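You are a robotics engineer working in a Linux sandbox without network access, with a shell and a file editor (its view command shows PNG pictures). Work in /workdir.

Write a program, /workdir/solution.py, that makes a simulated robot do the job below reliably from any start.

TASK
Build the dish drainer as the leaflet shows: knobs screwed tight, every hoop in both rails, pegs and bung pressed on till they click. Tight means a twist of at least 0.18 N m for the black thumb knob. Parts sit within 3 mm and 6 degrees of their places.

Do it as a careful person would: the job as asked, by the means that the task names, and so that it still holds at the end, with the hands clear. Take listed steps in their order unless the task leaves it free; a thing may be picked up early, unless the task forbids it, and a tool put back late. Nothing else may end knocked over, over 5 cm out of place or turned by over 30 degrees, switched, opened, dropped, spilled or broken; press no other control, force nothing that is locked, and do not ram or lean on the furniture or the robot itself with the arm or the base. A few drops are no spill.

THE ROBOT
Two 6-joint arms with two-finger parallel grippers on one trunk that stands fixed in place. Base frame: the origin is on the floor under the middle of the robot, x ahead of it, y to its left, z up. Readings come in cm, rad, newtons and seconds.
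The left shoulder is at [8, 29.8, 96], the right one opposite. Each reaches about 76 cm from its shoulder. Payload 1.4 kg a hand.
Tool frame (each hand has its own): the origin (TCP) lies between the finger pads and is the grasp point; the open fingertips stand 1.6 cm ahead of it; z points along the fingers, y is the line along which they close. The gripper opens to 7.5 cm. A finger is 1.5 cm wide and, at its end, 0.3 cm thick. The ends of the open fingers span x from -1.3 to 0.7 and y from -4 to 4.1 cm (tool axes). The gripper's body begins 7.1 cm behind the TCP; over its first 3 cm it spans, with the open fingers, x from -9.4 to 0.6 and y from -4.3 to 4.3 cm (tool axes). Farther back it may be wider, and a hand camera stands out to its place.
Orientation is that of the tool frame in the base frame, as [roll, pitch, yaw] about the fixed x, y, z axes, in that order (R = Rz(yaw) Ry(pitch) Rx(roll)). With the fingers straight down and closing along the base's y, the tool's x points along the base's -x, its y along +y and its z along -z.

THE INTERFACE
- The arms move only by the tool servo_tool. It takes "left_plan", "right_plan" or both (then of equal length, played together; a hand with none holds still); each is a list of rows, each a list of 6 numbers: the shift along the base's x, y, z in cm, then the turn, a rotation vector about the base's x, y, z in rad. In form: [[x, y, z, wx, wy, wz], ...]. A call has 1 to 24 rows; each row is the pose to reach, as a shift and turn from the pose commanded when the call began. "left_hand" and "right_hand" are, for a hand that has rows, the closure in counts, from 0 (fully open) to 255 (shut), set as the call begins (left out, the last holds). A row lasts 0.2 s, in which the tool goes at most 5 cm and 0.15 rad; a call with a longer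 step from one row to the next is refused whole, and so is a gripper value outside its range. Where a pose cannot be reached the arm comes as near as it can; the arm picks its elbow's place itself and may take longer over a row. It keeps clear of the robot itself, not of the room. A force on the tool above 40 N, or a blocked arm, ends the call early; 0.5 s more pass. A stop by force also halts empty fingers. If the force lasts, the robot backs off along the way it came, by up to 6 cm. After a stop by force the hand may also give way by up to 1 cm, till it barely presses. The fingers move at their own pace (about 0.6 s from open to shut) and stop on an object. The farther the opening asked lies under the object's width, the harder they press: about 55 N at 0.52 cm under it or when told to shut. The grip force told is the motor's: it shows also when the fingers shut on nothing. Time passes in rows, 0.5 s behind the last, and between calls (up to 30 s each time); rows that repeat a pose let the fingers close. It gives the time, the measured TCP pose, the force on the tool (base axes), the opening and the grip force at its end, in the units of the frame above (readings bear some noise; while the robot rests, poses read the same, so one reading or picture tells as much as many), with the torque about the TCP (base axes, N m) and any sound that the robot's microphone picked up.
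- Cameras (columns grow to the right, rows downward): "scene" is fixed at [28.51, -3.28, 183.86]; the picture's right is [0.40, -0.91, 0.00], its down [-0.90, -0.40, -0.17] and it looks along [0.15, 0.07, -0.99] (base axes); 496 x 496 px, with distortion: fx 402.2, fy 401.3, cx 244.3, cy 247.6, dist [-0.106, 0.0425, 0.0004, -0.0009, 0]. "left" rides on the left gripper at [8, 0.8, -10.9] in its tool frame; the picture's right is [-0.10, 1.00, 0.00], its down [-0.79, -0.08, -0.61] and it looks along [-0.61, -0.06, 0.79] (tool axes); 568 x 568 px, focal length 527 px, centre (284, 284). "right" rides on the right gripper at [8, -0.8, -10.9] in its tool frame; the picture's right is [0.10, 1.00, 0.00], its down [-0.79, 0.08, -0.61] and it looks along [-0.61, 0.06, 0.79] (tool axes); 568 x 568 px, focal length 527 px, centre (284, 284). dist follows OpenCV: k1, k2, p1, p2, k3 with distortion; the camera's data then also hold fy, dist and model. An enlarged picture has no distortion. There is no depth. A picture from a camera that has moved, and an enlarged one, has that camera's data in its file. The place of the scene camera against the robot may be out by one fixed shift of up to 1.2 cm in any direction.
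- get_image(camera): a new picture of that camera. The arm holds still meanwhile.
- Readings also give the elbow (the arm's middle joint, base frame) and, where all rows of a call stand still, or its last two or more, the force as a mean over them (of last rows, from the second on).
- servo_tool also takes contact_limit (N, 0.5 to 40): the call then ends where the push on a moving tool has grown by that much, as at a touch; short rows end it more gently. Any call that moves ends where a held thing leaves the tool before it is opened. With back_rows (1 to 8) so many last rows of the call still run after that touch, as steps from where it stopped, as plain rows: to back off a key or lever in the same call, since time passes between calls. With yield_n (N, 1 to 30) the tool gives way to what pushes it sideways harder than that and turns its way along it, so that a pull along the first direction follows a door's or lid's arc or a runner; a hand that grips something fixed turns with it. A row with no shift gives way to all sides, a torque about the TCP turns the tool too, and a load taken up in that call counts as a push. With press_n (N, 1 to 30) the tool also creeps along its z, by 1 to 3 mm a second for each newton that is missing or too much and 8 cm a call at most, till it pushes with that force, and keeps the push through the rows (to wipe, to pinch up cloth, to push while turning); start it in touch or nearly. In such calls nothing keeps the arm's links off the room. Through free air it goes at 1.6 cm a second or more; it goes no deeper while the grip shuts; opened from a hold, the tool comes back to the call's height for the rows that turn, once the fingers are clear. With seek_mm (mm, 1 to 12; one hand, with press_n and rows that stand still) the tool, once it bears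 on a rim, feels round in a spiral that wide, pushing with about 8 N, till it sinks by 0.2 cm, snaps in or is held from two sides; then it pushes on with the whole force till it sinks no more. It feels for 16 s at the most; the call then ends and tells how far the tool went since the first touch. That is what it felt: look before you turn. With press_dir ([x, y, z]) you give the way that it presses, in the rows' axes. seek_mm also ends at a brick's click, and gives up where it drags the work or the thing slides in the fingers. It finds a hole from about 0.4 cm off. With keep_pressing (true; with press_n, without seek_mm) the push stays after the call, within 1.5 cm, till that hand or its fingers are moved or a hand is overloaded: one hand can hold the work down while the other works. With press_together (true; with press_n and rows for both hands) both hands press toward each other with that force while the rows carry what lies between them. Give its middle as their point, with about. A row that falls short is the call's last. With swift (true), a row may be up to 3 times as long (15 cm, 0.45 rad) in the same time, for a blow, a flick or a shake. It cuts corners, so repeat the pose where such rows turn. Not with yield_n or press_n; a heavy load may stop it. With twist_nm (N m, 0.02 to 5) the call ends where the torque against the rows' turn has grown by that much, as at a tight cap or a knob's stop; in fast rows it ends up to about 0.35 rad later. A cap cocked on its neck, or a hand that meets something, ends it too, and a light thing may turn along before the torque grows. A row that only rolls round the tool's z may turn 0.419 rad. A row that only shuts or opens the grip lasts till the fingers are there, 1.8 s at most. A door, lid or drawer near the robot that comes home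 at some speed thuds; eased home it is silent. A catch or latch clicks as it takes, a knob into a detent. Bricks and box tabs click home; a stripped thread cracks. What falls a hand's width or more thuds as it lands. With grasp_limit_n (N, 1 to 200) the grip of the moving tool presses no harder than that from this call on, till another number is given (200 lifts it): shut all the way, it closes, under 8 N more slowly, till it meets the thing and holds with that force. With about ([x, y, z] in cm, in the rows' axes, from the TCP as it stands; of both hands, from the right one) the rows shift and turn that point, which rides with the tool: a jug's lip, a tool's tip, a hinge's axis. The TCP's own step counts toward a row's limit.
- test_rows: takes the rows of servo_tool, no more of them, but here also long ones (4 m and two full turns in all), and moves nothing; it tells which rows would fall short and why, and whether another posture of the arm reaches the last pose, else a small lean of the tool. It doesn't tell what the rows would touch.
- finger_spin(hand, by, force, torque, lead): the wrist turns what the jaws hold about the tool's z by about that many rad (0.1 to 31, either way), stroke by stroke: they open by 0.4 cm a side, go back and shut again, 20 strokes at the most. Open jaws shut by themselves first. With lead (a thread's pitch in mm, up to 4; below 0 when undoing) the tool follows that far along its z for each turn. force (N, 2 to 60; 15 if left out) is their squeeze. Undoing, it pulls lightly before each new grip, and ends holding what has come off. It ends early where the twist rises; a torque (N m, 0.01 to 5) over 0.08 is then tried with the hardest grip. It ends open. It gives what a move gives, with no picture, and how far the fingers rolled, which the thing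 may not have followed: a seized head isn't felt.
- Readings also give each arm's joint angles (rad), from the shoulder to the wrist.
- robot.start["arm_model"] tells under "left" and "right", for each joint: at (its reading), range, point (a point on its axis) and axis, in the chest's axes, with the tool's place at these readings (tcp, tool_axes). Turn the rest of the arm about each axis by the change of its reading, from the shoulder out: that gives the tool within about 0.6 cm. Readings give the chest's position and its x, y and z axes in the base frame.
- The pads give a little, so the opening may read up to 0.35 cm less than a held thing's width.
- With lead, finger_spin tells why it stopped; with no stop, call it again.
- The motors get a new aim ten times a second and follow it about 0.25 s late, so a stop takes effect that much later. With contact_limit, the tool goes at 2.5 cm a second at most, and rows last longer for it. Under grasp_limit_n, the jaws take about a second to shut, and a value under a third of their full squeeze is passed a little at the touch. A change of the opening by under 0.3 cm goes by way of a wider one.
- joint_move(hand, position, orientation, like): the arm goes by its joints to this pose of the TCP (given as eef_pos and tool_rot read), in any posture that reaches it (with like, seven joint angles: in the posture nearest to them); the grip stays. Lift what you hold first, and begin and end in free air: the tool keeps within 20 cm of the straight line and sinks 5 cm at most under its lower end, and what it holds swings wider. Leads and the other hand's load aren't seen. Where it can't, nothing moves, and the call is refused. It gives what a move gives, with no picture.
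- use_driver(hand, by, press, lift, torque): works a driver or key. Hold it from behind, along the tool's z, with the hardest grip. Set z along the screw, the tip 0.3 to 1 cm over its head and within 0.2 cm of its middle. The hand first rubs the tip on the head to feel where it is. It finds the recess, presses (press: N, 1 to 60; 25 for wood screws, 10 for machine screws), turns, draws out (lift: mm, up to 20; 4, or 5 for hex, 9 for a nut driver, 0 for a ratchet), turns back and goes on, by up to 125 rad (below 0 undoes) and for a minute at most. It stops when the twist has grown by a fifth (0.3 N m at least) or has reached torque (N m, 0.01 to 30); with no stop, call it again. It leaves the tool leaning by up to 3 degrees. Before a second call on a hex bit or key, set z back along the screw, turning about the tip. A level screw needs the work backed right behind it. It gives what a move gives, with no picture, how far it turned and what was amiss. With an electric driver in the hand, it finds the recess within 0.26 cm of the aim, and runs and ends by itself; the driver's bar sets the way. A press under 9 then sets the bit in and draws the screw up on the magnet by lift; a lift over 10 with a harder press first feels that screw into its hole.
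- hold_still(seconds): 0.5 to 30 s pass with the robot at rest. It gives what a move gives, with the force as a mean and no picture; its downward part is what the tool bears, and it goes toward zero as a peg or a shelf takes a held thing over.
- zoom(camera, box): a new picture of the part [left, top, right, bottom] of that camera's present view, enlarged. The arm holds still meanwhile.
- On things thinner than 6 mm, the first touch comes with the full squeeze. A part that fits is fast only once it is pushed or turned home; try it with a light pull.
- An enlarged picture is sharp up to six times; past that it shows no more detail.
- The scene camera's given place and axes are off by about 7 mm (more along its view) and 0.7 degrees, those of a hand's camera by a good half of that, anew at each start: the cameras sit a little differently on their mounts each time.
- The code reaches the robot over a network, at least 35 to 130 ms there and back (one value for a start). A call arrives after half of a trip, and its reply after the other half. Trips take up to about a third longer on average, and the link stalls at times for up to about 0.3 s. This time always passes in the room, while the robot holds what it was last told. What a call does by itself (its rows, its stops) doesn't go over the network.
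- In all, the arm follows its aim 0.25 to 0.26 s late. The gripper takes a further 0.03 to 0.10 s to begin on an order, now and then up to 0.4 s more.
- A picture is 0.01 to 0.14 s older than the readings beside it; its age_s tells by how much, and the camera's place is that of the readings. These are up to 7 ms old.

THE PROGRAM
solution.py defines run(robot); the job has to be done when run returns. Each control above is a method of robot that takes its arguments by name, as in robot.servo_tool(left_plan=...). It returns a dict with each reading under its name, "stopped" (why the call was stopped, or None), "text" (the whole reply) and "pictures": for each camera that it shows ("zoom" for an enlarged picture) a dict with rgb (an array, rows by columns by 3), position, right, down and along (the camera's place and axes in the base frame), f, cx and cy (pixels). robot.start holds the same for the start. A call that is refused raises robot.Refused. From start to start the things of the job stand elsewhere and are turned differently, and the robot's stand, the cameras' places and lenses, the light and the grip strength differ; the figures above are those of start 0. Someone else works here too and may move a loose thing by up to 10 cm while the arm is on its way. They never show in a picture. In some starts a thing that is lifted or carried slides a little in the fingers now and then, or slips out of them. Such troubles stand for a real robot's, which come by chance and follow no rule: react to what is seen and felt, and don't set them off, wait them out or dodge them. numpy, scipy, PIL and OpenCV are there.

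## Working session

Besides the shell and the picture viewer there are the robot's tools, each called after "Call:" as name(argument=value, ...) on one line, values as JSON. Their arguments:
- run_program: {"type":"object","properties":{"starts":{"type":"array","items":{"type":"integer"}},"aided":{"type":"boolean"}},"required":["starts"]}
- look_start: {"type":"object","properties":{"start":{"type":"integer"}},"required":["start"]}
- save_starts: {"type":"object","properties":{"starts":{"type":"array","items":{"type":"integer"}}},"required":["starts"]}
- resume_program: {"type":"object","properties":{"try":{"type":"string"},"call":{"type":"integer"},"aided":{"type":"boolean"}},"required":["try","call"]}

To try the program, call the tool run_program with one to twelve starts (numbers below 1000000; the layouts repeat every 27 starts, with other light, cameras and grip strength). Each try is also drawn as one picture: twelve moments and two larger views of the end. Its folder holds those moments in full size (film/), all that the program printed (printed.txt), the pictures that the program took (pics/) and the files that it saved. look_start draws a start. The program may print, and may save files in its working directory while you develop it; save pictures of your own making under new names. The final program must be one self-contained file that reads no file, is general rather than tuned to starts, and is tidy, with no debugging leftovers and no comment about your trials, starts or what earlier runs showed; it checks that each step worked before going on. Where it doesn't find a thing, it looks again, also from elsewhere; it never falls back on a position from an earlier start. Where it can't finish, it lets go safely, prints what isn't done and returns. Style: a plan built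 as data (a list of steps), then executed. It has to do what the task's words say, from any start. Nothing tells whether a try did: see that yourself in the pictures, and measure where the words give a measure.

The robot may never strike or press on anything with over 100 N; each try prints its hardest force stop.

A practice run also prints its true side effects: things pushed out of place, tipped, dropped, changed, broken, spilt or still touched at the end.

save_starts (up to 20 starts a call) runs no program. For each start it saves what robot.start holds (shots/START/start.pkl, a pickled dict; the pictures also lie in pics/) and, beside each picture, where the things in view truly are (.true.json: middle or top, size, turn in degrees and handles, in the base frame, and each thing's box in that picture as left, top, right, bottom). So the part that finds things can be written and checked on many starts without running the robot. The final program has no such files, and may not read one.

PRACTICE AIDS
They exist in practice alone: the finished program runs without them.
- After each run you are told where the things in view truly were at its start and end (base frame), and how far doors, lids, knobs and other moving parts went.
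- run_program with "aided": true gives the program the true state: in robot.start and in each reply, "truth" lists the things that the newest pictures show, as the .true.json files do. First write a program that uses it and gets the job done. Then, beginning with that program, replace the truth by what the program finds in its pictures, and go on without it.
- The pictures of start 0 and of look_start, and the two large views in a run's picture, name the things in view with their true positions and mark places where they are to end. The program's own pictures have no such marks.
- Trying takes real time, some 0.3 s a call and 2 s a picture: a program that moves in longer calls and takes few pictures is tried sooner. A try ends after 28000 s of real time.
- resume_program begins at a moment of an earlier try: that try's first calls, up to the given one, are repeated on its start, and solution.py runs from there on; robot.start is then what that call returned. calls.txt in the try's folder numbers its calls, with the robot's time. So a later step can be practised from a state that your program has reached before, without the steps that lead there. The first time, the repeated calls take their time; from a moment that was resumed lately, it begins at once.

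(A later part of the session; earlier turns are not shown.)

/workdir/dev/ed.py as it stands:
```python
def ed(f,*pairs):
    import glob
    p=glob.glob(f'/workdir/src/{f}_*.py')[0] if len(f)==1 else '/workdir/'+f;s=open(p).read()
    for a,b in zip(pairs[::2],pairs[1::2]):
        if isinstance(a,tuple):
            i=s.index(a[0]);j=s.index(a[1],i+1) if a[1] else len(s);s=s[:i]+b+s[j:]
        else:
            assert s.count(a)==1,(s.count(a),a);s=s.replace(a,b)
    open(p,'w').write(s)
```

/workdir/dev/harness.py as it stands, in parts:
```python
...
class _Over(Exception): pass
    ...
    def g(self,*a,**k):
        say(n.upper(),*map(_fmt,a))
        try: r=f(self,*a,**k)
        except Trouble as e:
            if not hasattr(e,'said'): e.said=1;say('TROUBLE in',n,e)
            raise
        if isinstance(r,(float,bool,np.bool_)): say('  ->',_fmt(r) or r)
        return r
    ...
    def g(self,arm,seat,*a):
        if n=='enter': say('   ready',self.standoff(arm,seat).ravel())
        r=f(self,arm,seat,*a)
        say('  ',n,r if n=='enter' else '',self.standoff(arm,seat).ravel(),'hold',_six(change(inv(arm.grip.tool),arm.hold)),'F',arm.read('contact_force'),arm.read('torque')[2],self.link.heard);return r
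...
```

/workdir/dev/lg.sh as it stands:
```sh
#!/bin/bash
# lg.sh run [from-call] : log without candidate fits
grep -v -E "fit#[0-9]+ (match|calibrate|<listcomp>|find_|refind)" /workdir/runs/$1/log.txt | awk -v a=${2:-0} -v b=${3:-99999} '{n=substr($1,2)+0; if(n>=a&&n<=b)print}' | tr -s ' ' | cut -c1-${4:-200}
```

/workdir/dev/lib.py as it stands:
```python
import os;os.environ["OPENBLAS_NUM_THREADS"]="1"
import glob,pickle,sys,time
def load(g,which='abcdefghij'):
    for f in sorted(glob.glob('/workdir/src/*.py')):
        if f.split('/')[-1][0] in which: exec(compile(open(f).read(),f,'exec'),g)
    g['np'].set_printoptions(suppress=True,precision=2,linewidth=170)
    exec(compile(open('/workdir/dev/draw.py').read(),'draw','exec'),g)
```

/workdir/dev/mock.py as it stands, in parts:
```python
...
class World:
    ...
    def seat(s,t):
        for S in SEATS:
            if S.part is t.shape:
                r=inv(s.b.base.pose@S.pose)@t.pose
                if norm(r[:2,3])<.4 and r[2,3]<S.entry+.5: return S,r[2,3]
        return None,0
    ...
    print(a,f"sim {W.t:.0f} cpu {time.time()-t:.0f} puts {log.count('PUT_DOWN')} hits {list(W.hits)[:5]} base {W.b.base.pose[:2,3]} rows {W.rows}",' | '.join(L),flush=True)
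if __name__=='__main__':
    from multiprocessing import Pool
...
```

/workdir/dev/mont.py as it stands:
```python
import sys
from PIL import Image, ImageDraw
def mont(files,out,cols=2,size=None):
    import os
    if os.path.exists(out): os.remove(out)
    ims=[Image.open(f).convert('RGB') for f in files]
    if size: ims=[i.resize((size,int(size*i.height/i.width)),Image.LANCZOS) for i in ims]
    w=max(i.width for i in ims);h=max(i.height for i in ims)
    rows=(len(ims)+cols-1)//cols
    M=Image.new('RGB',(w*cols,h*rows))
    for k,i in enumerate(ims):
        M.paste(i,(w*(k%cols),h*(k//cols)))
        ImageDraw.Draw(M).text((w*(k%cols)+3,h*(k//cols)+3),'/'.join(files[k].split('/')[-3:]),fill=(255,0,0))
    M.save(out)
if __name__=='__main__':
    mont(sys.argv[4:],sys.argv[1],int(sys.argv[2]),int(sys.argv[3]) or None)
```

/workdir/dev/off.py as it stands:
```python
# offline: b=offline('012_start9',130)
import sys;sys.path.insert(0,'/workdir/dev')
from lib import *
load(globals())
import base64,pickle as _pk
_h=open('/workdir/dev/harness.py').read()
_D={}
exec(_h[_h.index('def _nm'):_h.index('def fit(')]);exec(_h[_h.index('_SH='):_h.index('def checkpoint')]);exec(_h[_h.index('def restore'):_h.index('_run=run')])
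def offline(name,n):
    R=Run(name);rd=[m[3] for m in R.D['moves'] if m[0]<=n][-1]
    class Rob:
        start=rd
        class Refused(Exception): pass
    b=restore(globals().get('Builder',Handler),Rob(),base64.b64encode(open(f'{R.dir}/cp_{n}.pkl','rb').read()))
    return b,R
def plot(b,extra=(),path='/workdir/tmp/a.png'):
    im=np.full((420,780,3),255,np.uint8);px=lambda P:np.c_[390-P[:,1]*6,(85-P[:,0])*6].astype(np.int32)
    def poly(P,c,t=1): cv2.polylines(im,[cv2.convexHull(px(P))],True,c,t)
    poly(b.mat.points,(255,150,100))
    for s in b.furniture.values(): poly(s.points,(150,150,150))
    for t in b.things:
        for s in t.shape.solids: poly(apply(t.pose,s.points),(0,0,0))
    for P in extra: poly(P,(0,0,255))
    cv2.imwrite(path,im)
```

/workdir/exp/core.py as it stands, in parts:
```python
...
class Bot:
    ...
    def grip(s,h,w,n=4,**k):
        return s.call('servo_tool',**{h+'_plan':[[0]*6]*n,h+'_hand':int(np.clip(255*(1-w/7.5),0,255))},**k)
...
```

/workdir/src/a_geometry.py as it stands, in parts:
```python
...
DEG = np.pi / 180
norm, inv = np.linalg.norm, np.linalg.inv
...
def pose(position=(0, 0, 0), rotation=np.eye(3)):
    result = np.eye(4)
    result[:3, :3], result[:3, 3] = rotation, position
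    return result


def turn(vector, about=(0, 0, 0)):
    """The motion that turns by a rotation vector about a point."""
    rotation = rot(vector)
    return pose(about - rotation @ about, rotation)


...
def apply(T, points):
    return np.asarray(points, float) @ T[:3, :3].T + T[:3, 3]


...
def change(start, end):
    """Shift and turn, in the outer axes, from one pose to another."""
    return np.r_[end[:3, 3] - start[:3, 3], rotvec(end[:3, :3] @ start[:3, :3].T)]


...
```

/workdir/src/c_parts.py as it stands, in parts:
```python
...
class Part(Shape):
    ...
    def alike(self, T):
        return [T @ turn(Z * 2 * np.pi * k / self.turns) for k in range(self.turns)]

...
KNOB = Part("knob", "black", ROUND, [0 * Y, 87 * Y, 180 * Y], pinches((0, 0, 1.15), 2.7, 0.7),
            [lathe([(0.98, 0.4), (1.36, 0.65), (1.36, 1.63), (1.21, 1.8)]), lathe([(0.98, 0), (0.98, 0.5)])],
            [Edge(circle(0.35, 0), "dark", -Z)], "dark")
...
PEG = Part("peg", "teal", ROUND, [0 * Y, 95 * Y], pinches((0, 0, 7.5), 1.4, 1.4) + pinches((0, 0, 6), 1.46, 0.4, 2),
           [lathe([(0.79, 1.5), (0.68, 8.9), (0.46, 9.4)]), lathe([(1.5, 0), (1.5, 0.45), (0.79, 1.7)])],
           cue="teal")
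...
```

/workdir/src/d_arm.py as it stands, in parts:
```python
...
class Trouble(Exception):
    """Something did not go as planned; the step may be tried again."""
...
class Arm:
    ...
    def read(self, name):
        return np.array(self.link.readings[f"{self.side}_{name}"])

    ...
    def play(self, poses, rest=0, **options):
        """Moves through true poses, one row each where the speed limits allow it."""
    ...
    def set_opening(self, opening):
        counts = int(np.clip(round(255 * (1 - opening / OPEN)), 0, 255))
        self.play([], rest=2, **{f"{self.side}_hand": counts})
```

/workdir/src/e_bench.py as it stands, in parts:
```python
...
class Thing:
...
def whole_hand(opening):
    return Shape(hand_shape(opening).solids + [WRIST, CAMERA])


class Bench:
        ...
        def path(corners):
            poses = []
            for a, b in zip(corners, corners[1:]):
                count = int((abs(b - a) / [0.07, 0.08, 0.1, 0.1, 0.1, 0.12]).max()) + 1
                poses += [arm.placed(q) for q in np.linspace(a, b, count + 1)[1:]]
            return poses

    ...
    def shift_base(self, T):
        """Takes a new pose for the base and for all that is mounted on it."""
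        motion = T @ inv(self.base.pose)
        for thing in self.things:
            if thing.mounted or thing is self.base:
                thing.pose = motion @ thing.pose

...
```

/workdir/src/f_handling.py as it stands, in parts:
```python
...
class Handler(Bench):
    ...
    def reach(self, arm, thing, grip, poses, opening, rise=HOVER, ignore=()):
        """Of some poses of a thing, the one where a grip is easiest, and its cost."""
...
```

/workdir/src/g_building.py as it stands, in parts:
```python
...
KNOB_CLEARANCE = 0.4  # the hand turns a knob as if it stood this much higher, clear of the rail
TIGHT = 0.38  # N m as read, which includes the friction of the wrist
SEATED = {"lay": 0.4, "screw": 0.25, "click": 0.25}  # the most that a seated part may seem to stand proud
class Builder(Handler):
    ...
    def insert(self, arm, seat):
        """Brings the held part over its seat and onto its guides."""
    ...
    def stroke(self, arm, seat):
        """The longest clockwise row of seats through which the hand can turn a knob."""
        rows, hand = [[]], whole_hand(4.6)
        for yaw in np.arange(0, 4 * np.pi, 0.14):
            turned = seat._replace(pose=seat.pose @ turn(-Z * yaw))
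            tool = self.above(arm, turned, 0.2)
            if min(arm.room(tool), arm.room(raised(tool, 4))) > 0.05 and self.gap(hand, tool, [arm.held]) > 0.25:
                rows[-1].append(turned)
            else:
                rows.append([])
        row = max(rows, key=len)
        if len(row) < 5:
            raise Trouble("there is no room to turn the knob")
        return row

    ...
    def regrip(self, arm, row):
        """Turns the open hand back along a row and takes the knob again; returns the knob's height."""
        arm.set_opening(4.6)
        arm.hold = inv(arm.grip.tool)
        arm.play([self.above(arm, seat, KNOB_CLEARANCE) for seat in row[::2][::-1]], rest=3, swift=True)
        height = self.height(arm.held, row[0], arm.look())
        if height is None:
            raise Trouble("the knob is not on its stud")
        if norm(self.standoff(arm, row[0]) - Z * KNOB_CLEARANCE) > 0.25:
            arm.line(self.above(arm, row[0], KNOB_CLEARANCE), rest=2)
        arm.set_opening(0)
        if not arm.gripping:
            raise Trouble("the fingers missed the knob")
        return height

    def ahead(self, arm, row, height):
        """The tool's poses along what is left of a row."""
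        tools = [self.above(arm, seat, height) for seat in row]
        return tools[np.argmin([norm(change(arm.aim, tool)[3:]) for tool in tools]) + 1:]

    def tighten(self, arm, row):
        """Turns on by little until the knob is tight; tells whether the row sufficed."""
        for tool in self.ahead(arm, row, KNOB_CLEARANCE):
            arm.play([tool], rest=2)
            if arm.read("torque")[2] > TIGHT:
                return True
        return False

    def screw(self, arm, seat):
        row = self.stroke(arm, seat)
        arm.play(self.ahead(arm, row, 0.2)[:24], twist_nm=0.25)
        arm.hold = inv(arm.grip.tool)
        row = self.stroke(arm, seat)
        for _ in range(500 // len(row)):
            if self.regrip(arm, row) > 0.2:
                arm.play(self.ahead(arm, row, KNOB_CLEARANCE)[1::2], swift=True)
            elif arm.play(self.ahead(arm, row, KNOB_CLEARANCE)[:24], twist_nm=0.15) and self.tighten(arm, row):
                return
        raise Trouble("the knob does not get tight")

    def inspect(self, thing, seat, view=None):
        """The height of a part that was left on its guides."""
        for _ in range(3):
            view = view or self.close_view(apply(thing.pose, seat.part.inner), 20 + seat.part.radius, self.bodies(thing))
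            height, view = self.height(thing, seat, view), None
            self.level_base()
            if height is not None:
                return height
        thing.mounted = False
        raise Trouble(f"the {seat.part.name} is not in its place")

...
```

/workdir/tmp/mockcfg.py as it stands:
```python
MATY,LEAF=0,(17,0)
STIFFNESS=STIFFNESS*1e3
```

```bash
cd /workdir; ./dev/lg.sh 023_start9 0 9999 175 | grep -v "fit#\|REGRIP\|LET_GO\|CHECKP" | sed 's/\[\([0-9]*\) \(p[0-9]*\) [0-9]*s\]/\1 \2/' | head -150; cat tmp/mock.out | cut -c1-330
```

```text
[326 p-1 0s] ===== mount peg 1
[326 p-1 0s] EXAMINE peg@[ 36.22 -33.27 74.12] T0
329 p0 GRASP peg@[ 36.2 -33.31 74.17] T0 move(right c=2.5 g=0.25 z0=[ 0.13 -0.02 -0.99] to [38.1 -8.27 74.9 ] x1=[-0.76 -0.64 -0.13])
339 p3 sight [ 0.05 -0.55 4.62] hold [-0.23 0. 0.09 -0.01 -0.28 0. ] F [-1.5 0.5 2.7] -0.08 
341 p4 sight [-0.17 -0.35 2.24] hold [-0.24 0.01 0.09 -0.01 -0.34 0. ] F [-0.4 -0.5 2.8] 0.01 
342 p4 ready [-0.13 0.04 1.76]
342 p4 SNAP right 22
343 p4 REPLY servo_tool True ['the right tool went since the first touch: [0.37, 0.2, -1.39]', 'heard: snap', 'stopped in row 5 (right hand): it sank and bears again, o
343 p4 -> True
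343 p4 enter True [ 0.11 -0.2 -0.15] hold [-0.24 0.01 0.09 -0.01 -0.34 0. ] F [2.3 1.6 7. ] -0.02 snap
346 p5 INSPECT peg@[37.88 -8.11 77.05] T0 v5
346 p5 -> 0.06
346 p5 ===== mount cup 1
346 p5 EXAMINE cup@[ 41.6 -28. 74.28] T0
349 p6 GRASP cup@[ 41.43 -28.04 74.42] T0 move(right c=2.8 g=0.25 z0=[ 0.13 -0. -0.99] to [ 42.77 -12.05 74.9 ] x1=[-0.99 0.08 -0.13])
359 p9 sight [0.09 0.43 4.09] hold [-0.32 0.07 -0.15 -0.47 -2.02 0.01] F [-7.7 -3.4 -0.3] 0.07 
361 p10 sight [-0.11 -0.11 1.73] hold [-0.31 0.07 -0.15 -0.5 -2. 0.02] F [-3.4 -1.8 1.3] -0.07 
362 p10 ready [-0.19 -0.1 1.43]
363 p10 enter True [ 0.11 -0.02 0.41] hold [-0.31 0.07 -0.15 -0.5 -2. 0.02] F [-0.5 1.8 2.7] -0.06 
366 p11 sight [ 0.09 -0.05 0.05] hold [-0.31 0.07 -0.15 -0.51 -2.04 0.02] F [3.2 2.4 5.7] -0.01 
369 p12 INSPECT cup@[ 42.8 -12.25 74.8 ] T0 v12
369 p12 -> 0.11
369 p12 ===== mount divider 1
369 p12 EXAMINE divider@[ 55.86 -34.62 74.23] T1
372 p13 GRASP divider@[ 55.73 -33.72 74.2 ] T0 move(right c=8.4 g=0.50 z0=[ 0.17 -0.2 -0.97] to [ 42.8 -12.16 75.1 ] x1=[-0.96 0.08 -0.26])
382 p16 sight [-0.26 0.1 10.24] hold [-0.28 -0.01 -0.19 0.01 -0.65 0.01] F [8. 3.8 1.8] -0.08 
384 p17 sight [-0.43 -0.15 8.13] hold [-0.28 -0.01 -0.19 0. -0.66 0.03] F [6.1 4.2 1.1] -0.08 
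385 p17 ready [-0.31 -0.26 7.79]
386 p17 enter True [-0.05 -0.09 6.85] hold [-0.28 -0.01 -0.19 0. -0.66 0.03] F [1.4 1.2 2.4] -0.08 
389 p18 sight [-0.03 -0.09 0.07] hold [-0.28 -0.01 -0.19 0. -0.66 0.03] F [2.1 0.9 7.8] -0.06 
392 p19 INSPECT divider@[ 42.63 -12.19 74.9 ] T0 v19
392 p19 -> 0.06
392 p19 ===== mount peg 3
392 p19 EXAMINE peg@[ 44.99 -36.2 74.24] T1
395 p20 GRASP peg@[ 45.11 -36.04 74.14] T0 move(right c=2.5 g=0.25 z0=[ 0.13 -0.04 -0.99] to [ 31.76 -13.26 74.9 ] x1=[-0.76 -0.64 -0.13])
405 p23 sight [-0.37 -0.25 4.05] hold [-0.22 0.02 -0.06 -0.06 -0.67 0.01] F [ 5.4 3.4 -0.6] -0.08 
407 p24 sight [-0.14 -0.1 1.98] hold [-0.23 0.03 -0.06 -0.1 -0.76 0.01] F [-0.5 -1.5 3.2] -0.03 
408 p24 ready [-0.18 -0.09 1.56]
408 p24 SNAP right 22
409 p24 REPLY servo_tool False ['the right tool went since the first touch: [0.01, 0.02, 0.0]']
409 p24 -> False
410 p25 sight [-0.21 -0.07 1.26] hold [-0.24 0.02 -0.05 -0.09 -0.8 0.01] F [ 0.2 0.7 10.9] -0.08 
410 p25 enter False [-0.21 -0.07 1.26] hold [-0.24 0.02 -0.05 -0.09 -0.8 0.01] F [ 0.2 0.7 10.9] -0.08 
412 p26 sight [ 0.03 -0.11 1.6 ] hold [-0.25 0.02 -0.05 -0.1 -0.84 0.01] F [-1.4 -1.6 -2.5] -0.03 
413 p26 ready [-0.01 -0.07 1.48]
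413 p26 SNAP right 22
414 p26 REPLY servo_tool True ['the right tool went since the first touch: [0.01, 0.0, -0.88]', 'heard: snap', 'stopped in row 5 (right hand): it sank and bears again,
414 p26 -> True
414 p26 enter True [ 0.05 -0.07 -0.26] hold [-0.25 0.02 -0.05 -0.1 -0.84 0.01] F [-0.5 0. 6.4] 0.01 snap
417 p27 INSPECT peg@[ 31.76 -13.04 76.51] T0 v27
417 p27 -> 0.02
417 p27 ===== mount knob 3
417 p27 EXAMINE knob@[ 25.94 -41.01 74.05] T0
421 p28 GRASP knob@[ 25.96 -40.91 73.69] T0 move(right c=4.0 g=0.00 z0=[ 0. -0. -1.] to [43.37 -3.54 76.9 ] x1=[-0.08 -1. -0. ])
433 p31 sight [ 0.02 -0.13 3.91] hold [ 0.07 -0. -0.03 0. -0.23 -0. ] F [0.7 1.8 1. ] -0.02 
435 p32 sight [-0.07 0.13 1.66] hold [ 0.07 -0. -0.03 0. -0.23 -0. ] F [3.1 2.9 0.6] -0.07 
436 p32 ready [0.01 0.08 1.42]
437 p32 enter True [ 0.12 -0.02 0.52] hold [ 0.07 -0. -0.03 0. -0.23 -0. ] F [-6. -5.7 7.4] 0.01 
438 p32 turn {'twist_nm': 0.25} False M [-0.29 -0.05 0.06] F [5.1 2.1 8. ] lag 1.7 j6 1.014
443 p33 -> 0.65
444 p33 turn {'swift': True} False M [-0.18 -0.04 0.04] F [7.1 5.5 0.6] lag 2.9 j6 0.998
449 p34 -> 0.45
450 p34 turn {'swift': True} False M [ 0.26 -0.13 0.07] F [6.1 1.7 2.2] lag 3.3 j6 0.991
455 p35 -> 0.39
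456 p35 turn {'swift': True} False M [ 0.21 -0.2 0.03] F [ 8.3 4.3 -0.5] lag 3.0 j6 0.993
461 p36 -> 0.49
462 p36 turn {'swift': True} False M [ 0.29 -0.25 0.07] F [6.6 3.7 0.8] lag 3.1 j6 0.986
467 p37 -> 0.46
468 p37 turn {'swift': True} False M [-0.06 -0.21 0.03] F [ 7.2 5.2 -0.7] lag 3.0 j6 0.988
473 p38 -> 0.43
474 p38 turn {'swift': True} False M [0.05 0.06 0.09] F [7. 5. 0.2] lag 3.0 j6 0.979
479 p39 -> 0.38
480 p39 turn {'swift': True} False M [-0.32 -0.06 0.07] F [7.5 6.6 0. ] lag 2.8 j6 0.984
485 p40 -> 0.37
486 p40 turn {'swift': True} False M [-0.05 -0.17 0.08] F [7.2 3.3 0.6] lag 2.9 j6 0.97
491 p41 -> 0.32
492 p41 turn {'swift': True} False M [ 0.4 -0.37 0.13] F [-6. -5. 0.] lag 1.6 j6 0.993
497 p42 -> 0.28
498 p42 turn {'swift': True} False M [ 0.3 -0.33 0.05] F [8.2 4. 0.2] lag 2.3 j6 0.979
503 p43 -> 0.23
504 p43 turn {'swift': True} False M [ 0.32 -0.34 0.05] F [ 6.7 5.2 -0.8] lag 2.0 j6 0.986
509 p44 -> 0.21
510 p44 turn {'swift': True} False M [ 0.1 -0.31 0.08] F [ 9.2 5.4 -0.3] lag 1.4 j6 0.99
515 p45 -> 0.02
516 p45 turn {'twist_nm': 0.15} False M [ 0.15 -0.25 0.07] F [2.6 1.5 1.1] lag 1.2 j6 0.993
521 p46 -> 0.12
522 p46 turn {'twist_nm': 0.15} False M [-0.12 -0.11 0.07] F [8.7 5.2 0.5] lag 1.7 j6 0.979
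527 p47 -> 0.11
528 p47 REPLY servo_tool True ['stopped in row 14 (right hand): the torque grew by the amount asked; the commanded pose is now the measured one']
528 p47 turn {'twist_nm': 0.15} True M [-0.21 -0.02 -0.21] F [-1. -0.6 -0.4] lag 0.0 j6 0.276
528 p47 TIGHTEN right 
529 p47 turn {'rest': 2} False M [ 0.19 -0.1 0.29] F [ 6.5 3.8 -1.4] lag 3.6 j6 0.298
530 p47 turn {'rest': 2} False M [-0.03 0.06 0.41] F [9.9 8. 0.2] lag 4.2 j6 0.417
530 p47 -> True
533 p48 INSPECT knob@[44.4 -2.86 77.01] T0 v48
533 p48 -> 0.11
533 p48 ===== mount knob 1
533 p48 EXAMINE knob@[ 38.34 -20.45 74.47] T0
536 p49 GRASP knob@[ 38.18 -20.49 74.39] T0 move(right c=3.1 g=0.00 z0=[-0. 0. -1.] to [39.67 0.22 74.9 ] x1=[-0. -1. -0.])
544 p51 PUT_DOWN right [39.67 0.22 74.9 ]
550 p52 EXAMINE knob@[39.59 0.26 74.97] T1
554 p53 GRASP knob@[39.85 -0.07 75.02] T0 move(left c=6.9 g=0.00 z0=[ 0. -0. -1.] to [45.49 19.99 76.9 ] x1=[ 0.04 1. -0. ])
564 p56 sight [ 0.07 -0.14 3.75] hold [ 0.06 -0.01 0.14 0. 0.29 0. ] F [ 7. -0.7 -1.3] -0.08 
566 p57 sight [ 0.05 -0.22 1.96] hold [ 0.08 -0.01 0.13 0. 0.27 0. ] F [-1.8 0.4 3.4] -0.05 
567 p57 ready [-0.07 -0.24 1.59]
568 p57 enter False [-0.05 -0.09 0.81] hold [ 0.08 -0.01 0.13 0. 0.27 0. ] F [-0.1 1.4 9.3] -0.03 
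570 p58 sight [-0.08 -0.2 1.41] hold [ 0.08 -0.01 0.12 0. 0.24 0. ] F [ 1.3 0. -4.4] -0.04 
571 p58 ready [-0.08 -0.19 1.38]
572 p58 enter True [-0.01 -0.09 0.72] hold [ 0.08 -0.01 0.12 0. 0.24 0. ] F [-1.8 1.3 6.7] -0.03 
573 p58 turn {'twist_nm': 0.25} False M [-0.03 -0.51 0.1 ] F [ 4.7 -1.8 2.5] lag 1.4 j6 -1.206
578 p59 -> 0.55
579 p59 turn {'swift': True} False M [-0.31 -0.32 0.05] F [7.2 0.2 0.3] lag 1.5 j6 -1.768
584 p60 -> 0.49
585 p60 turn {'swift': True} False M [-0.12 -0.48 0.04] F [ 3.9 -1.7 0.5] lag 3.4 j6 -1.752
589 p61 -> 0.43
590 p61 turn {'swift': True} False M [-0.28 -0.37 0.04] F [ 5.4 -1.4 0.2] lag 2.7 j6 -1.763
595 p62 -> 0.37
596 p62 turn {'swift': True} False M [-0.13 -0.39 0.07] F [ 5.2 -0.7 1.4] lag 2.0 j6 -1.794
601 p63 -> 0.32
602 p63 turn {'swift': True} False M [-0.41 -0.53 0.11] F [ 5.1 0.5 -3.5] lag 1.1 j6 -1.81
607 p64 -> 0.26
608 p64 turn {'swift': True} False M [-0.28 -0.47 0.07] F [ 3.9 -0.9 1.3] lag 3.5 j6 -1.785
613 p65 -> 0.21
614 p65 turn {'swift': True} False M [-0.28 -0.11 0.07] F [ 8. -0.9 0.3] lag 1.5 j6 -1.822
619 p66 -> 0.15
620 p66 turn {'twist_nm': 0.15} False M [-0.04 -0.43 0.04] F [ 4.3 -2. 1.5] lag 1.9 j6 -1.269
624 p67 -> 0.09
625 p67 turn {'twist_nm': 0.15} False M [-0.19 -0.2 0.06] F [ 8.8 -1.5 0.4] lag 1.0 j6 -1.286
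630 p68 -> 0.05
631 p68 turn {'twist_nm': 0.15} False M [ 0.09 -0.31 0.33] F [ 6.7 -3. 1.6] lag 2.5 j6 -1.281
636 p69 -> 0.01
637 p69 REPLY servo_tool True ['stopped in row 3 (left hand): the torque grew by the amount asked; the commanded pose is now the measured one']
637 p69 turn {'twist_nm': 0.15} True M [ 0.14 0.15 -0.36] F [ 8. -1.1 -0.6] lag 0.0 j6 1.763
637 p69 TIGHTEN left 
638 p69 turn {'rest': 2} False M [-0.08 0.12 0.47] F [-8.4 0.4 0.8] lag 5.4 j6 1.651
638 p69 -> True
641 p70 INSPECT knob@[48.78 18.78 77. ] T0 v70
641 p70 -> -0.03
641 p70 GRASP knob@[48.78 18.87 76.9 ] T0 move(left c=4.3 g=0.00 z0=[-0. -0. -1.] to [48.78 18.87 76.9 ] x1=[ 0.13 0.99 -0. ])
657 p73 -> 0.00
658 p73 over [-0.02 -0.22 0.54] [-9.8 0.8 -0.1] [ 0.05 0.17 -0.02 0.06 0.69 5.2 ] 2.53 
659 p73 over [0.08 0.3 0.72] [-7.5 -0.3 -0.1] [ 0.01 0.14 -0.02 -0.06 0.59 6.68] 2.53 
660 p73 over [ 0.03 -0.23 0.81] [-11.7 0.6 1. ] [ 0.02 0.1 -0.04 0.08 0.92 7.15] 2.53 
661 p73 over [-0.01 0.07 0.65] [-8.4 -0.2 0. ] [-0.05 0.02 -0.02 0.05 0.6 6.46] 2.55 
662 p73 over [ 0.11 -0.17 0.77] [-11.9 0.7 0. ] [-0.04 0.07 -0.01 0.27 0.79 6.69] 2.56 
663 p73 over [-0.06 0.12 0.48] [-9.2 2.7 -0.7] [ 0.03 0.17 -0.03 0.44 0.37 5.31] 2.61 
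664 p73 over [0.11 0.09 0.69] [-10.7 1.7 -0.4] [ 0.09 0.18 -0.01 1.11 0.33 6.7 ] 2.56 
665 p73 over [-0.05 -0.06 0.79] [-11.5 3.5 0.2] [0.11 0.09 0. 0.96 0.34 7.16] 2.56 
666 p73 over [-0.05 0.1 0.74] [ 4.4 1.2 -0.9] [ 0.22 0.15 0.03 1.06 -0.38 7.16] 2.55 
667 p73 over [0.05 0.09 0.38] [-3. 1.9 -0.2] [ 0.41 0.22 0.01 1.26 -0.73 5.22] 2.53 
0 sim 1090 cpu 78 puts 7 hits [] base [39. 14.] rows [13, 15, 30, 30] The dish drainer is built.
1 sim 1090 cpu 102 puts 7 hits [] base [39. 14.] rows [13, 15, 30, 30] The dish drainer is built.
2 sim 1181 cpu 86 puts 10 hits [] base [42.9 -5.6] rows [30, 30, 30, 30] The dish drainer is built.
3 sim 661 cpu 189 puts 8 hits [145] base [39. 14.] rows [13, 15, 30] mount knob 4: the knob cannot be gripped where it lies | Not done: mount knob 4
4 sim 1259 cpu 129 puts 12 hits [] base [36.2  9.2] rows [16, 17, 30, 30] The dish drainer is built.
6 sim 1126 cpu 80 puts 7 hits [] base [40. -4.] rows [21, 22, 30, 30] The dish drainer is built.
7 sim 1069 cpu 93 puts 5 hits [] base [40.4 -5. ] rows [30, 30, 30, 31] mount bung 1: the bung was not where it had been | The dish drainer is built.
5 sim 1402 cpu 202 puts 15 hits [530] base [38.  0.] rows [23, 24, 30, 31] mount peg 1: the peg cannot be gripped as it has to be | The dish drainer is built.
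9 sim 598 cpu 86 puts 6 hits [] base [35.9  3.3] rows [21, 22, 30] mount knob 4: the right arm has no clear way | Not done: mount knob 4
10 sim 175 cpu 45 puts 3 hits [] base [52. 11.] rows [] bring the base within reach: the rail cannot be gripped where it lies | Not done: bring the base within reach
8 sim 1125 cpu 217 puts 7 hits [] base [39.1  1. ] rows [31, 31, 30, 31] The dish drainer is built.
11 sim 508 cpu 176 puts 5 hits [] base [37.  2.] rows [30, 30] mount knob 3: the knob cannot be gripped where it lies | Not done: mount knob 3
13 sim 1119 cpu 90 puts 7 hits [] base [39.1 -1.8] rows [30, 30, 30, 30] The dish drainer is built.
12 sim 1851 cpu 253 puts 32 hits [] base [37.2 10.5] rows [16, 16, 30, 30] mount peg 3: the peg cannot be gripped as it has to be | Not done: mount peg 3
14 sim 1114 cpu 60 puts 7 hits [] base [38.7 -0.7] rows [19, 20, 30, 30] mount cup 1: the base has moved | The dish drainer is built.
16 sim 542 cpu 167 puts 7 hits [] base [38.1 -0. ] rows [20, 21] mount knob 3: the knob cannot be gripped where it lies | Not done: mount knob 3
```

View /workdir/runs/023_start9/film.png

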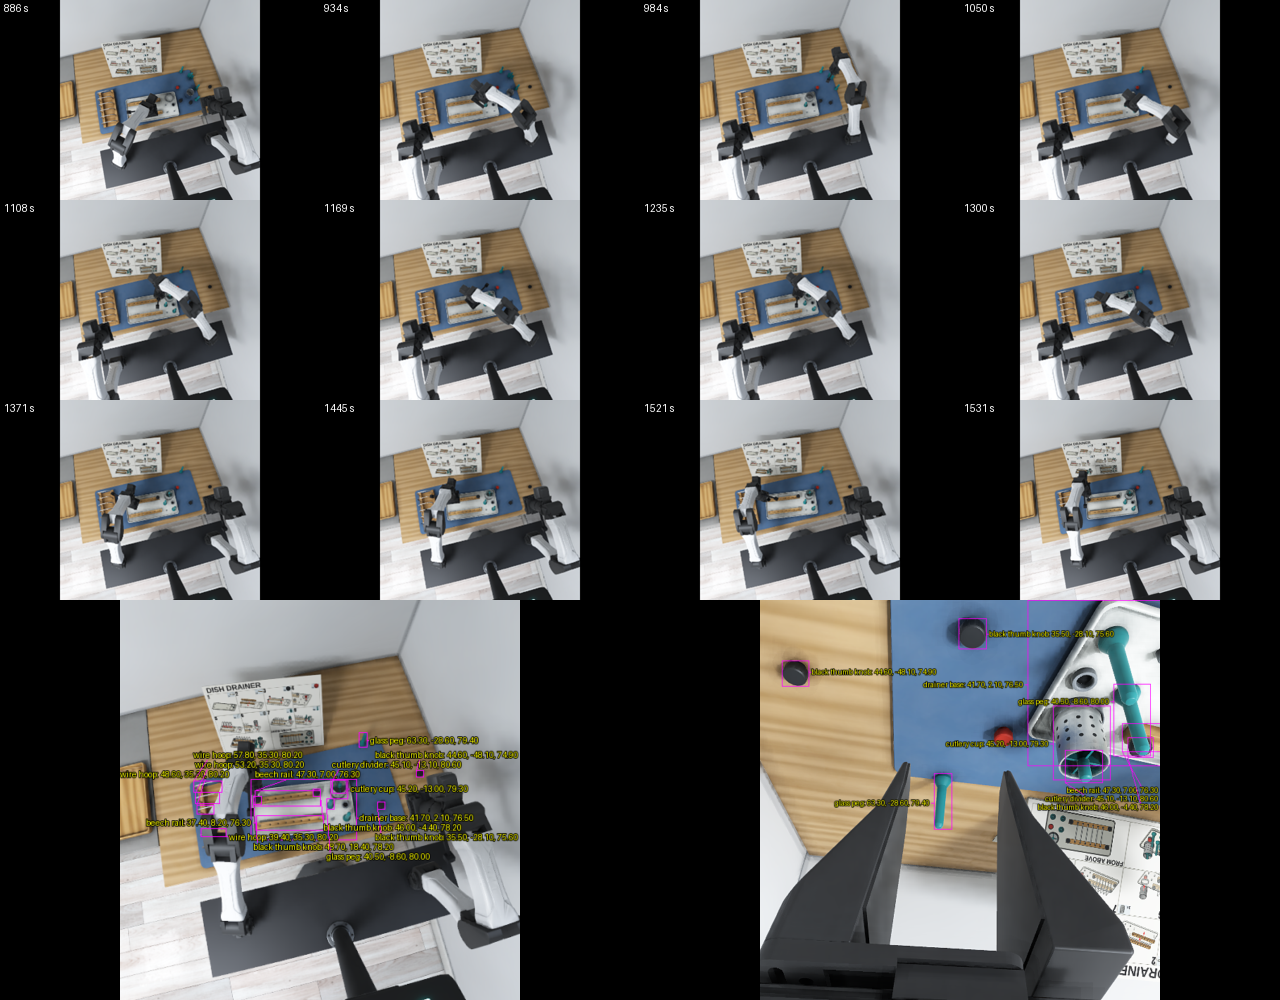

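```bash
cd /workdir
cat > tmp/t2.py <<'E'
exec(open('/workdir/dev/off.py').read())
R=Run('023_start9')
for f in R.fits:
    if f['by']=='track_base' and f['call']>430:
        s=(5,-6,3) if f['call']<540 else (5,17,3)
        print(f['call'],apply(f['pose'],s),round(math.degrees(math.atan2(f['pose'][1,0],f['pose'][0,0])),1),round(f['support'],2),f['count'],end=' | ')
        print([(round(g['support'],2),g['count'],round(g['pose'][2,3],2)) for g in R.fits if g['call']==f['call'] and g['shape']=='knob' and g['by']!='check_hold'])
E
python tmp/t2.py | sed 's/np.float64//g'
```

```text
433 [43.28 -3.63 77.3 ] -4.6 0.46 204 | []
435 [43.26 -3.52 77.29] -4.6 0.48 166 | []
441 [43.21 -3.36 77.37] -4.5 0.51 137 | [((0.68), 65, (77.64)), ((0.69), 65, (77.65))]
447 [43.42 -3.12 77.38] -4.2 0.52 132 | [((0.64), 64, (77.44)), ((0.65), 64, (77.46))]
453 [43.44 -3.16 77.42] -4.2 0.5 141 | [((0.62), 64, (77.43)), ((0.62), 64, (77.45))]
459 [43.56 -3.27 77.42] -4.0 0.53 137 | [((0.64), 64, (77.53)), ((0.64), 64, (77.55))]
465 [43.5  -3.28 77.41] -3.9 0.52 136 | [((0.62), 65, (77.49)), ((0.62), 66, (77.5))]
471 [43.77 -3.12 77.41] -3.5 0.46 138 | [((0.63), 63, (77.46)), ((0.63), 63, (77.47))]
477 [43.75 -3.12 77.4 ] -3.5 0.54 136 | [((0.63), 64, (77.4)), ((0.63), 64, (77.42))]
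483 [44.04 -2.99 77.41] -3.0 0.44 134 | [((0.66), 63, (77.41)), ((0.67), 63, (77.42))]
489 [44.06 -3.02 77.41] -2.9 0.52 137 | [((0.62), 63, (77.36)), ((0.61), 63, (77.37))]
495 [44.08 -3.02 77.42] -2.8 0.52 137 | [((0.64), 63, (77.32)), ((0.65), 63, (77.34))]
501 [44.07 -3.02 77.43] -2.8 0.54 142 | [((0.62), 63, (77.27)), ((0.61), 63, (77.29))]
507 [44.16 -2.97 77.39] -2.6 0.52 148 | [((0.66), 63, (77.23)), ((0.66), 63, (77.24))]
513 [44.34 -2.72 77.45] -2.4 0.5 140 | [((0.63), 56, (77.09)), ((0.64), 56, (77.11))]
519 [44.37 -2.86 77.41] -2.2 0.54 153 | [((0.62), 56, (77.15)), ((0.61), 56, (77.16))]
525 [44.4  -2.86 77.39] -2.2 0.52 132 | [((0.64), 56, (77.12)), ((0.64), 56, (77.14))]
533 [44.51 -2.99 77.35] -2.4 0.77 169 | [((0.58), 50, (77.08)), ((0.55), 50, (77.11))]
564 [45.47 19.74 77.36] -2.5 0.62 115 | []
566 [45.44 19.61 77.3 ] -2.6 0.74 88 | []
570 [45.47 19.62 77.4 ] -2.7 0.83 76 | []
576 [45.56 19.63 77.4 ] -2.7 0.74 81 | [((0.55), 64, (77.57)), ((0.54), 64, (77.59))]
582 [45.66 19.66 77.41] -2.7 0.1 78 | [((0.63), 63, (77.53)), ((0.63), 63, (77.55))]
582 [46.26 19.55 77.42] -3.5 0.69 86 | [((0.63), 63, (77.53)), ((0.63), 63, (77.55))]
588 [46.28 19.43 77.4 ] -3.6 0.78 79 | [((0.65), 64, (77.45)), ((0.64), 64, (77.47))]
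593 [46.33 19.38 77.37] -3.7 0.1 77 | [((0.67), 62, (77.37)), ((0.67), 62, (77.39))]
593 [46.83 19.24 77.37] -4.5 0.62 82 | [((0.67), 62, (77.37)), ((0.67), 62, (77.39))]
599 [46.82 19.21 77.37] -4.6 0.71 75 | [((0.68), 62, (77.31)), ((0.69), 62, (77.33))]
605 [46.9  19.27 77.39] -4.7 0.09 78 | [((0.69), 62, (77.27)), ((0.7), 62, (77.29))]
605 [47.49 19.17 77.4 ] -5.4 0.61 85 | [((0.69), 62, (77.27)), ((0.7), 62, (77.29))]
611 [47.52 19.16 77.4 ] -5.4 0.66 77 | [((0.69), 62, (77.22)), ((0.68), 62, (77.24))]
617 [47.61 19.21 77.39] -5.4 0.1 78 | [((0.7), 61, (77.17)), ((0.69), 61, (77.18))]
617 [48.08 19.09 77.39] -6.2 0.63 87 | [((0.7), 61, (77.17)), ((0.69), 61, (77.18))]
623 [48.07 18.96 77.37] -6.3 0.69 74 | [((0.71), 56, (77.08)), ((0.7), 56, (77.1))]
628 [48.14 19.01 77.43] -6.4 0.09 78 | [((0.73), 56, (77.06)), ((0.72), 56, (77.07))]
628 [48.76 18.87 77.39] -7.3 0.6 86 | [((0.73), 56, (77.06)), ((0.72), 56, (77.07))]
634 [48.78 18.78 77.38] -7.4 0.69 74 | [((0.72), 56, (77.01)), ((0.71), 56, (77.03))]
641 [48.78 18.88 77.43] -7.6 0.76 78 | [((0.63), 50, (77.01)), ((0.6), 50, (77.05))]
655 [48.88 18.63 77.38] -7.7 0.61 89 | [((0.65), 57, (77.0)), ((0.64), 57, (77.02))]
```

```bash
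cd /workdir && cat > tmp/e.py <<'E'
import sys;sys.path.insert(0,'/workdir/dev')
from ed import ed
ed('g','whole_hand(4.6)','whole_hand(5.4)','arm.set_opening(4.6)','arm.set_opening(5.4)','TIGHT = 0.38','TIGHT = 0.42',
('    def screw(','    def inspect('),'''    def screw(self, arm, seat):
        """Turns a knob down stroke by stroke; each stroke draws the loose base back to where it stood."""
        anchor = self.base.pose @ seat.pose
        arm.play(self.ahead(arm, self.stroke(arm, seat), 0.2)[:24], twist_nm=0.25)
        arm.hold = inv(arm.grip.tool)
        row = self.stroke(arm, seat)
        for _ in range(500 // len(row)):
            height = self.regrip(arm, row)
            drift = change(anchor, self.base.pose @ seat.pose)[:3] * [1, 1, 0]
            self.shift_base(pose(-np.clip(drift, -0.6, 0.6)) @ self.base.pose)
            tools = self.ahead(arm, row, KNOB_CLEARANCE)
            if height > 0.2:
                arm.play(tools[1::2], swift=True)
            elif arm.play(tools[:24], twist_nm=0.15) and self.tighten(arm, row):
                return
        raise Trouble("the knob does not get tight")

''')
E
python tmp/e.py; cat > dev/ml.sh <<'E'
#!/bin/bash
grep -v "fit#\|LET_GO\|sight\|ready\|enter\| -> \|INSPECT\|CHECK_BASE\|PUT_DOWN" /workdir/tmp/mock/$1/log.txt | sed -n "/$2/,\$p" | head -$3 | tr -s ' '| sed 's/\[\([0-9]*\) p[0-9]* [0-9]*s\]/\1/' | cut -c1-170; echo
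E
chmod +x dev/ml.sh; f=dev/ml.sh; $f 3_0 "t knob 4" 5; $f 11_0 "t knob 3" 7; $f 16_0 "t knob 3" 4; $f 9_0 "t knob 4" 6; $f 12_0 "t peg 3" 12; $f 5_0 "t peg 1" 9; $f 14_0 "t cup" 4; grep -B3 -m1 HIT tmp/mock/{3,5}_0/log.txt | cut -c1-200; python dev/mont.py tmp/a.png 2 620 tmp/mock/{3,9,10,11,12,16}_0/end.png
```

```text
264 ===== mount knob 4
264 EXAMINE knob@[ 69.68 -16.91 74.65] T25
269 SET_ASIDE knob@[ 69.68 -16.91 74.65] T25
269 TROUBLE in set_aside the knob cannot be gripped where it lies
269 RECOVER

198 ===== mount knob 3
198 EXAMINE knob@[ 36.3 -39.8 75.8] T180
201 SET_ASIDE knob@[ 36.3 -39.8 75.8] T180
201 TROUBLE in set_aside the knob cannot be gripped where it lies
201 RECOVER
206 EXAMINE knob@[ 36.3 -39.8 75.8] T180
209 SET_ASIDE knob@[ 36.3 -39.8 75.8] T180

226 ===== mount knob 3
226 EXAMINE knob@[ 26.92 -35.63 75.3 ] T85
229 SET_ASIDE knob@[ 26.92 -35.63 75.3 ] T85
229 TROUBLE in set_aside the knob cannot be gripped where it lies

236 ===== mount knob 4
236 EXAMINE knob@[ 44.6 -48.1 74. ] T0
240 SET_ASIDE knob@[ 44.6 -48.1 74. ] T0
240 GRASP knob@[ 44.6 -48.1 74. ] T0 move(right c=5.0 g=0.75 z0=[-0.03 -0.38 -0.92] to [ 35.5 -27. 74.7] x1=[ 0.24 -0.89 0.38])
241 TROUBLE in grasp the right arm has no clear way
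241 RECOVER

521 ===== mount peg 3
521 EXAMINE peg@[ 61.31 -37.5 75.53] T95
524 SET_ASIDE peg@[ 61.31 -37.5 75.53] T95
524 GRASP peg@[ 61.31 -37.5 75.53] T95 move(right c=9.2 g=5.75 z0=[ 0.19 -0.34 -0.92] to [ 35.31 -30.01 76.23] x1=[-0.95 0. -0.3 ])
537 EXAMINE peg@[ 35.31 -30.01 76.03] T95
540 SET_ASIDE peg@[ 35.31 -30.01 76.22] T95
540 GRASP peg@[ 35.31 -30.01 76.22] T95 move(right c=7.4 g=5.25 z0=[ 0.04 0. -1. ] to [ 35.31 -27.01 76.23] x1=[-1. 0. -0.04])
553 EXAMINE peg@[ 35.31 -27.01 76.03] T95
556 SET_ASIDE peg@[ 35.31 -27.01 76.22] T95
556 GRASP peg@[ 35.31 -27.01 76.22] T95 move(right c=7.4 g=5.25 z0=[ 0.04 -0. -1. ] to [ 35.31 -30.01 76.23] x1=[-1. 0. -0.04])
569 EXAMINE peg@[ 35.31 -30.01 76.03] T95
572 SET_ASIDE peg@[ 35.31 -30.01 76.22] T95

516 ===== mount peg 1
516 EXAMINE peg@[ 28.45 -44.56 75.53] T95
519 SET_ASIDE peg@[ 28.45 -44.56 75.53] T95
519 GRASP peg@[ 28.45 -44.56 75.53] T95 move(right c=13.3 g=6.25 z0=[-0.08 -0.53 -0.84] to [ 44.49 -37.67 76.23] x1=[-0. -0.84 -0.54])
530 MOCK HIT right -0.07 [ 44.49 -32.34 76.52]
533 EXAMINE peg@[ 30.46 -34.91 76.23] T95
536 SET_ASIDE peg@[ 30.46 -34.91 76.23] T95
536 GRASP peg@[ 30.46 -34.91 76.23] T95 move(right c=13.1 g=6.75 z0=[ 0.74 0. -0.68] to [ 34.28 -34.51 76.23] x1=[-0.17 -0.65 -0.74])
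551 EXAMINE peg@[ 34.28 -34.51 76.03] T95

402 ===== mount cup 1
402 EXAMINE cup@[ 69.2 -36.8 74.7] T0
406 GRASP cup@[ 69.2 -36.8 74.7] T0 move(right c=4.3 g=1.50 z0=[ 0.68 -0.19 -0.71] to [ 44.13 -15.21 75.32] x1=[-0.68 -0.19 -0.71])
416 RECOVER

tmp/mock/3_0/log.txt-[140 p36 290s]   fit#82 match knob s=0.85 n=54 at [ 35.05 -32.23  75.32] d=[0. 0. 0. 0. 0. 0.]
tmp/mock/3_0/log.txt-[142 p37 295s]   fit#83 match knob s=0.85 n=62 at [ 35.05 -32.23  75.32] d=[0. 0. 0. 0. 0. 0.]
tmp/mock/3_0/log.txt-[145 p37 300s] PUT_DOWN right [ 41.29 -40.39  74.27]
tmp/mock/3_0/log.txt:[145 p37 300s] MOCK HIT right -0.17 [ 37.63 -35.66  76.36]
--
tmp/mock/5_0/log.txt-[530 p144 1085s]   fit#360 check_hold peg s=0.85 n=87 at [ 44.49 -37.67  79.23] d=[-0.  0. -0.  0.  0.  0.]
tmp/mock/5_0/log.txt-[530 p144 1085s]   fit#361 check_hold peg s=0.85 n=87 at [ 44.49 -37.67  79.23] d=[-0.  0. -0.  0.  0.  0.]
tmp/mock/5_0/log.txt-[530 p144 1085s]   fit#362 check_hold peg s=0.85 n=87 at [ 44.49 -37.67  79.23] d=[-0.  0. -0.  0.  0.  0.]
tmp/mock/5_0/log.txt:[530 p144 1085s] MOCK HIT right -0.07 [ 44.49 -32.34  76.52]
```

View /workdir/tmp/a.png

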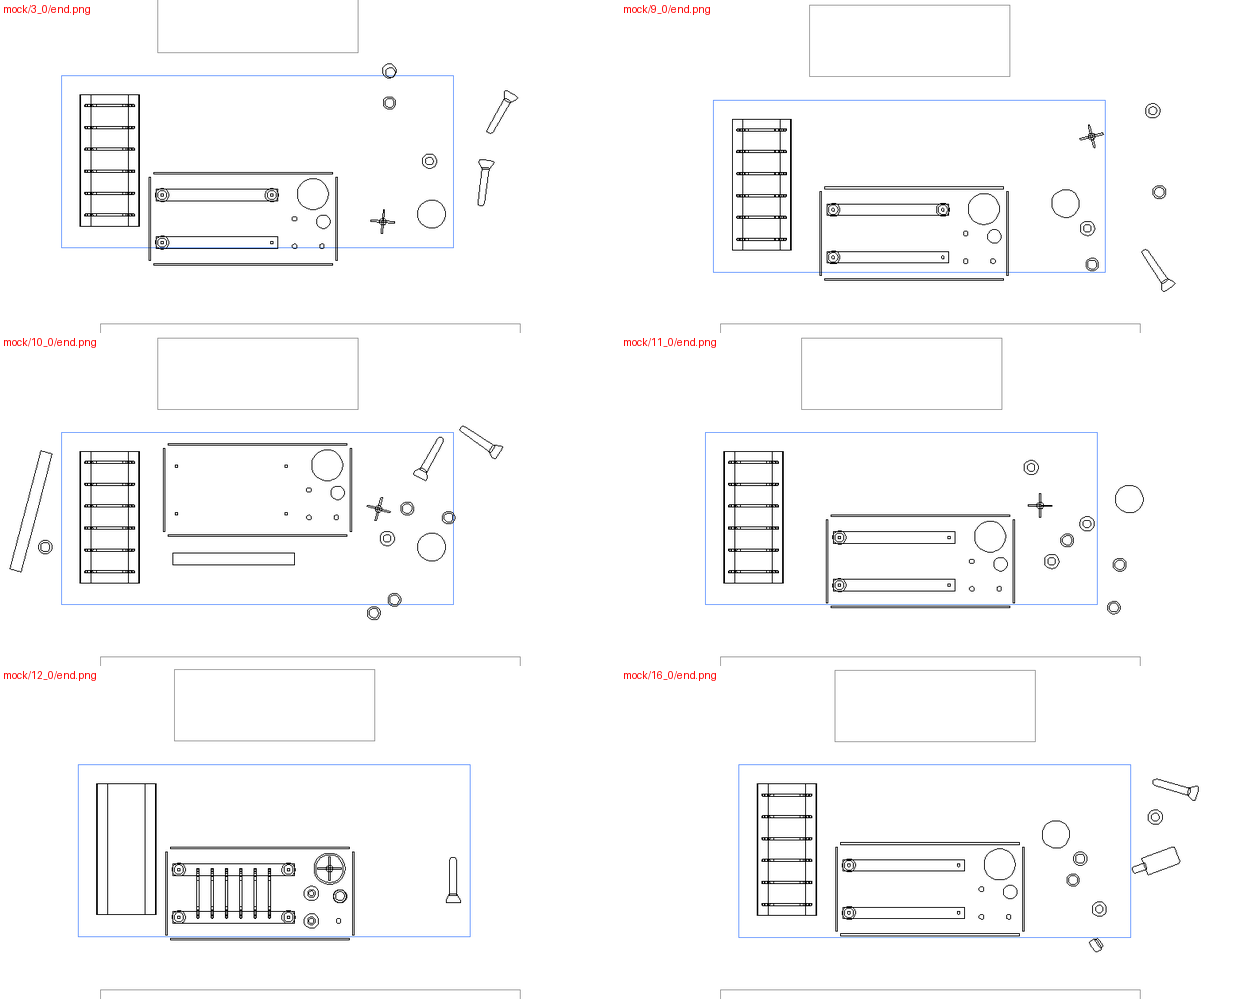

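```bash
cd /workdir && cat > tmp/t3.py <<'E'
import sys;sys.argv=['x']
src=open('/workdir/dev/mock.py').read().replace("__name__=='__main__'","0");exec(src)
W=World(16,0);b=W.b;b.things=[b.base];b.base.pose[1,3]=40;arm=b.arms[1]
print(np.degrees(arm.chain.limits).round().T, arm.chain.lengths, arm.chain.to_tool,arm.chain.foot)
def rng_(part,T,op):
    t=Thing(part,T);ok=[p for p,g in zip(np.arange(-180,180,7.5),part.grips) if b.reach(arm,t,g,part.alike(T),op)[1] is not None]
    out=[];
    for p in ok:
        if out and p-out[-1][1]<8: out[-1][1]=p
        else: out.append([p,p])
    return ' '.join(f'{a:.0f}..{c:.0f}' for a,c in out)
for part,op in((KNOB,3.7),(PEG,2.4)):
  for x in(30,36,44,54,62):
    P=pose((x,-30,74.7))
    print(part.name,x,'upright',rng_(part,P@part.rests[0],op),'| lying:',' | '.join(f'y{y}: '+rng_(part,P@turn(Z*y*DEG)@part.rests[1],op) for y in(0,45,90,135,180)))
E
python tmp/t3.py
```

```text
[[-148.  -88.   17.  -74.  -88. -118.]
 [ 173.  118.  161.  102.   88.  118.]] [ 2.00024998 26.3976533  25.22677546  7.40227271] [4.40790273e+00 5.49670087e-03 1.66251360e+01] [  6.   -30.    96.01]
knob 30 upright -38..52 | lying: y0: 52..90 | y45: -98..-98 52..105 | y90: -120..-52 52..128 | y135: -120..-75 75..75 | y180: -120..-82
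knob 36 upright -38..52 | lying: y0: 60..135 | y45: 52..135 | y90: -120..-45 52..128 | y135: -120..-38 52..52 | y180: -120..-38
knob 44 upright -38..52 | lying: y0: 75..135 | y45: 60..135 | y90: -120..-38 52..135 | y135: -112..-38 | y180: -105..-38
knob 54 upright -38..52 | lying: y0: 90..135 | y45: 75..135 | y90: -120..-38 52..135 | y135: -98..-38 | y180: -82..-38
knob 62 upright -38..-15 22..45 | lying: y0: 112..135 | y45: 98..135 | y90: -98..-75 75..105 | y135: -75..-75 -60..-38 | y180: -68..-38
peg 30 upright -68..68 | lying: y0:  | y45:  | y90:  | y135:  | y180: 
peg 36 upright -68..68 | lying: y0:  | y45:  | y90:  | y135:  | y180: 
peg 44 upright -68..68 | lying: y0:  | y45:  | y90:  | y135:  | y180: 
peg 54 upright -68..68 | lying: y0:  | y45:  | y90:  | y135:  | y180: 
peg 62 upright -52..-22 30..68 | lying: y0: 128..142 | y45:  | y90:  | y135:  | y180: 
```

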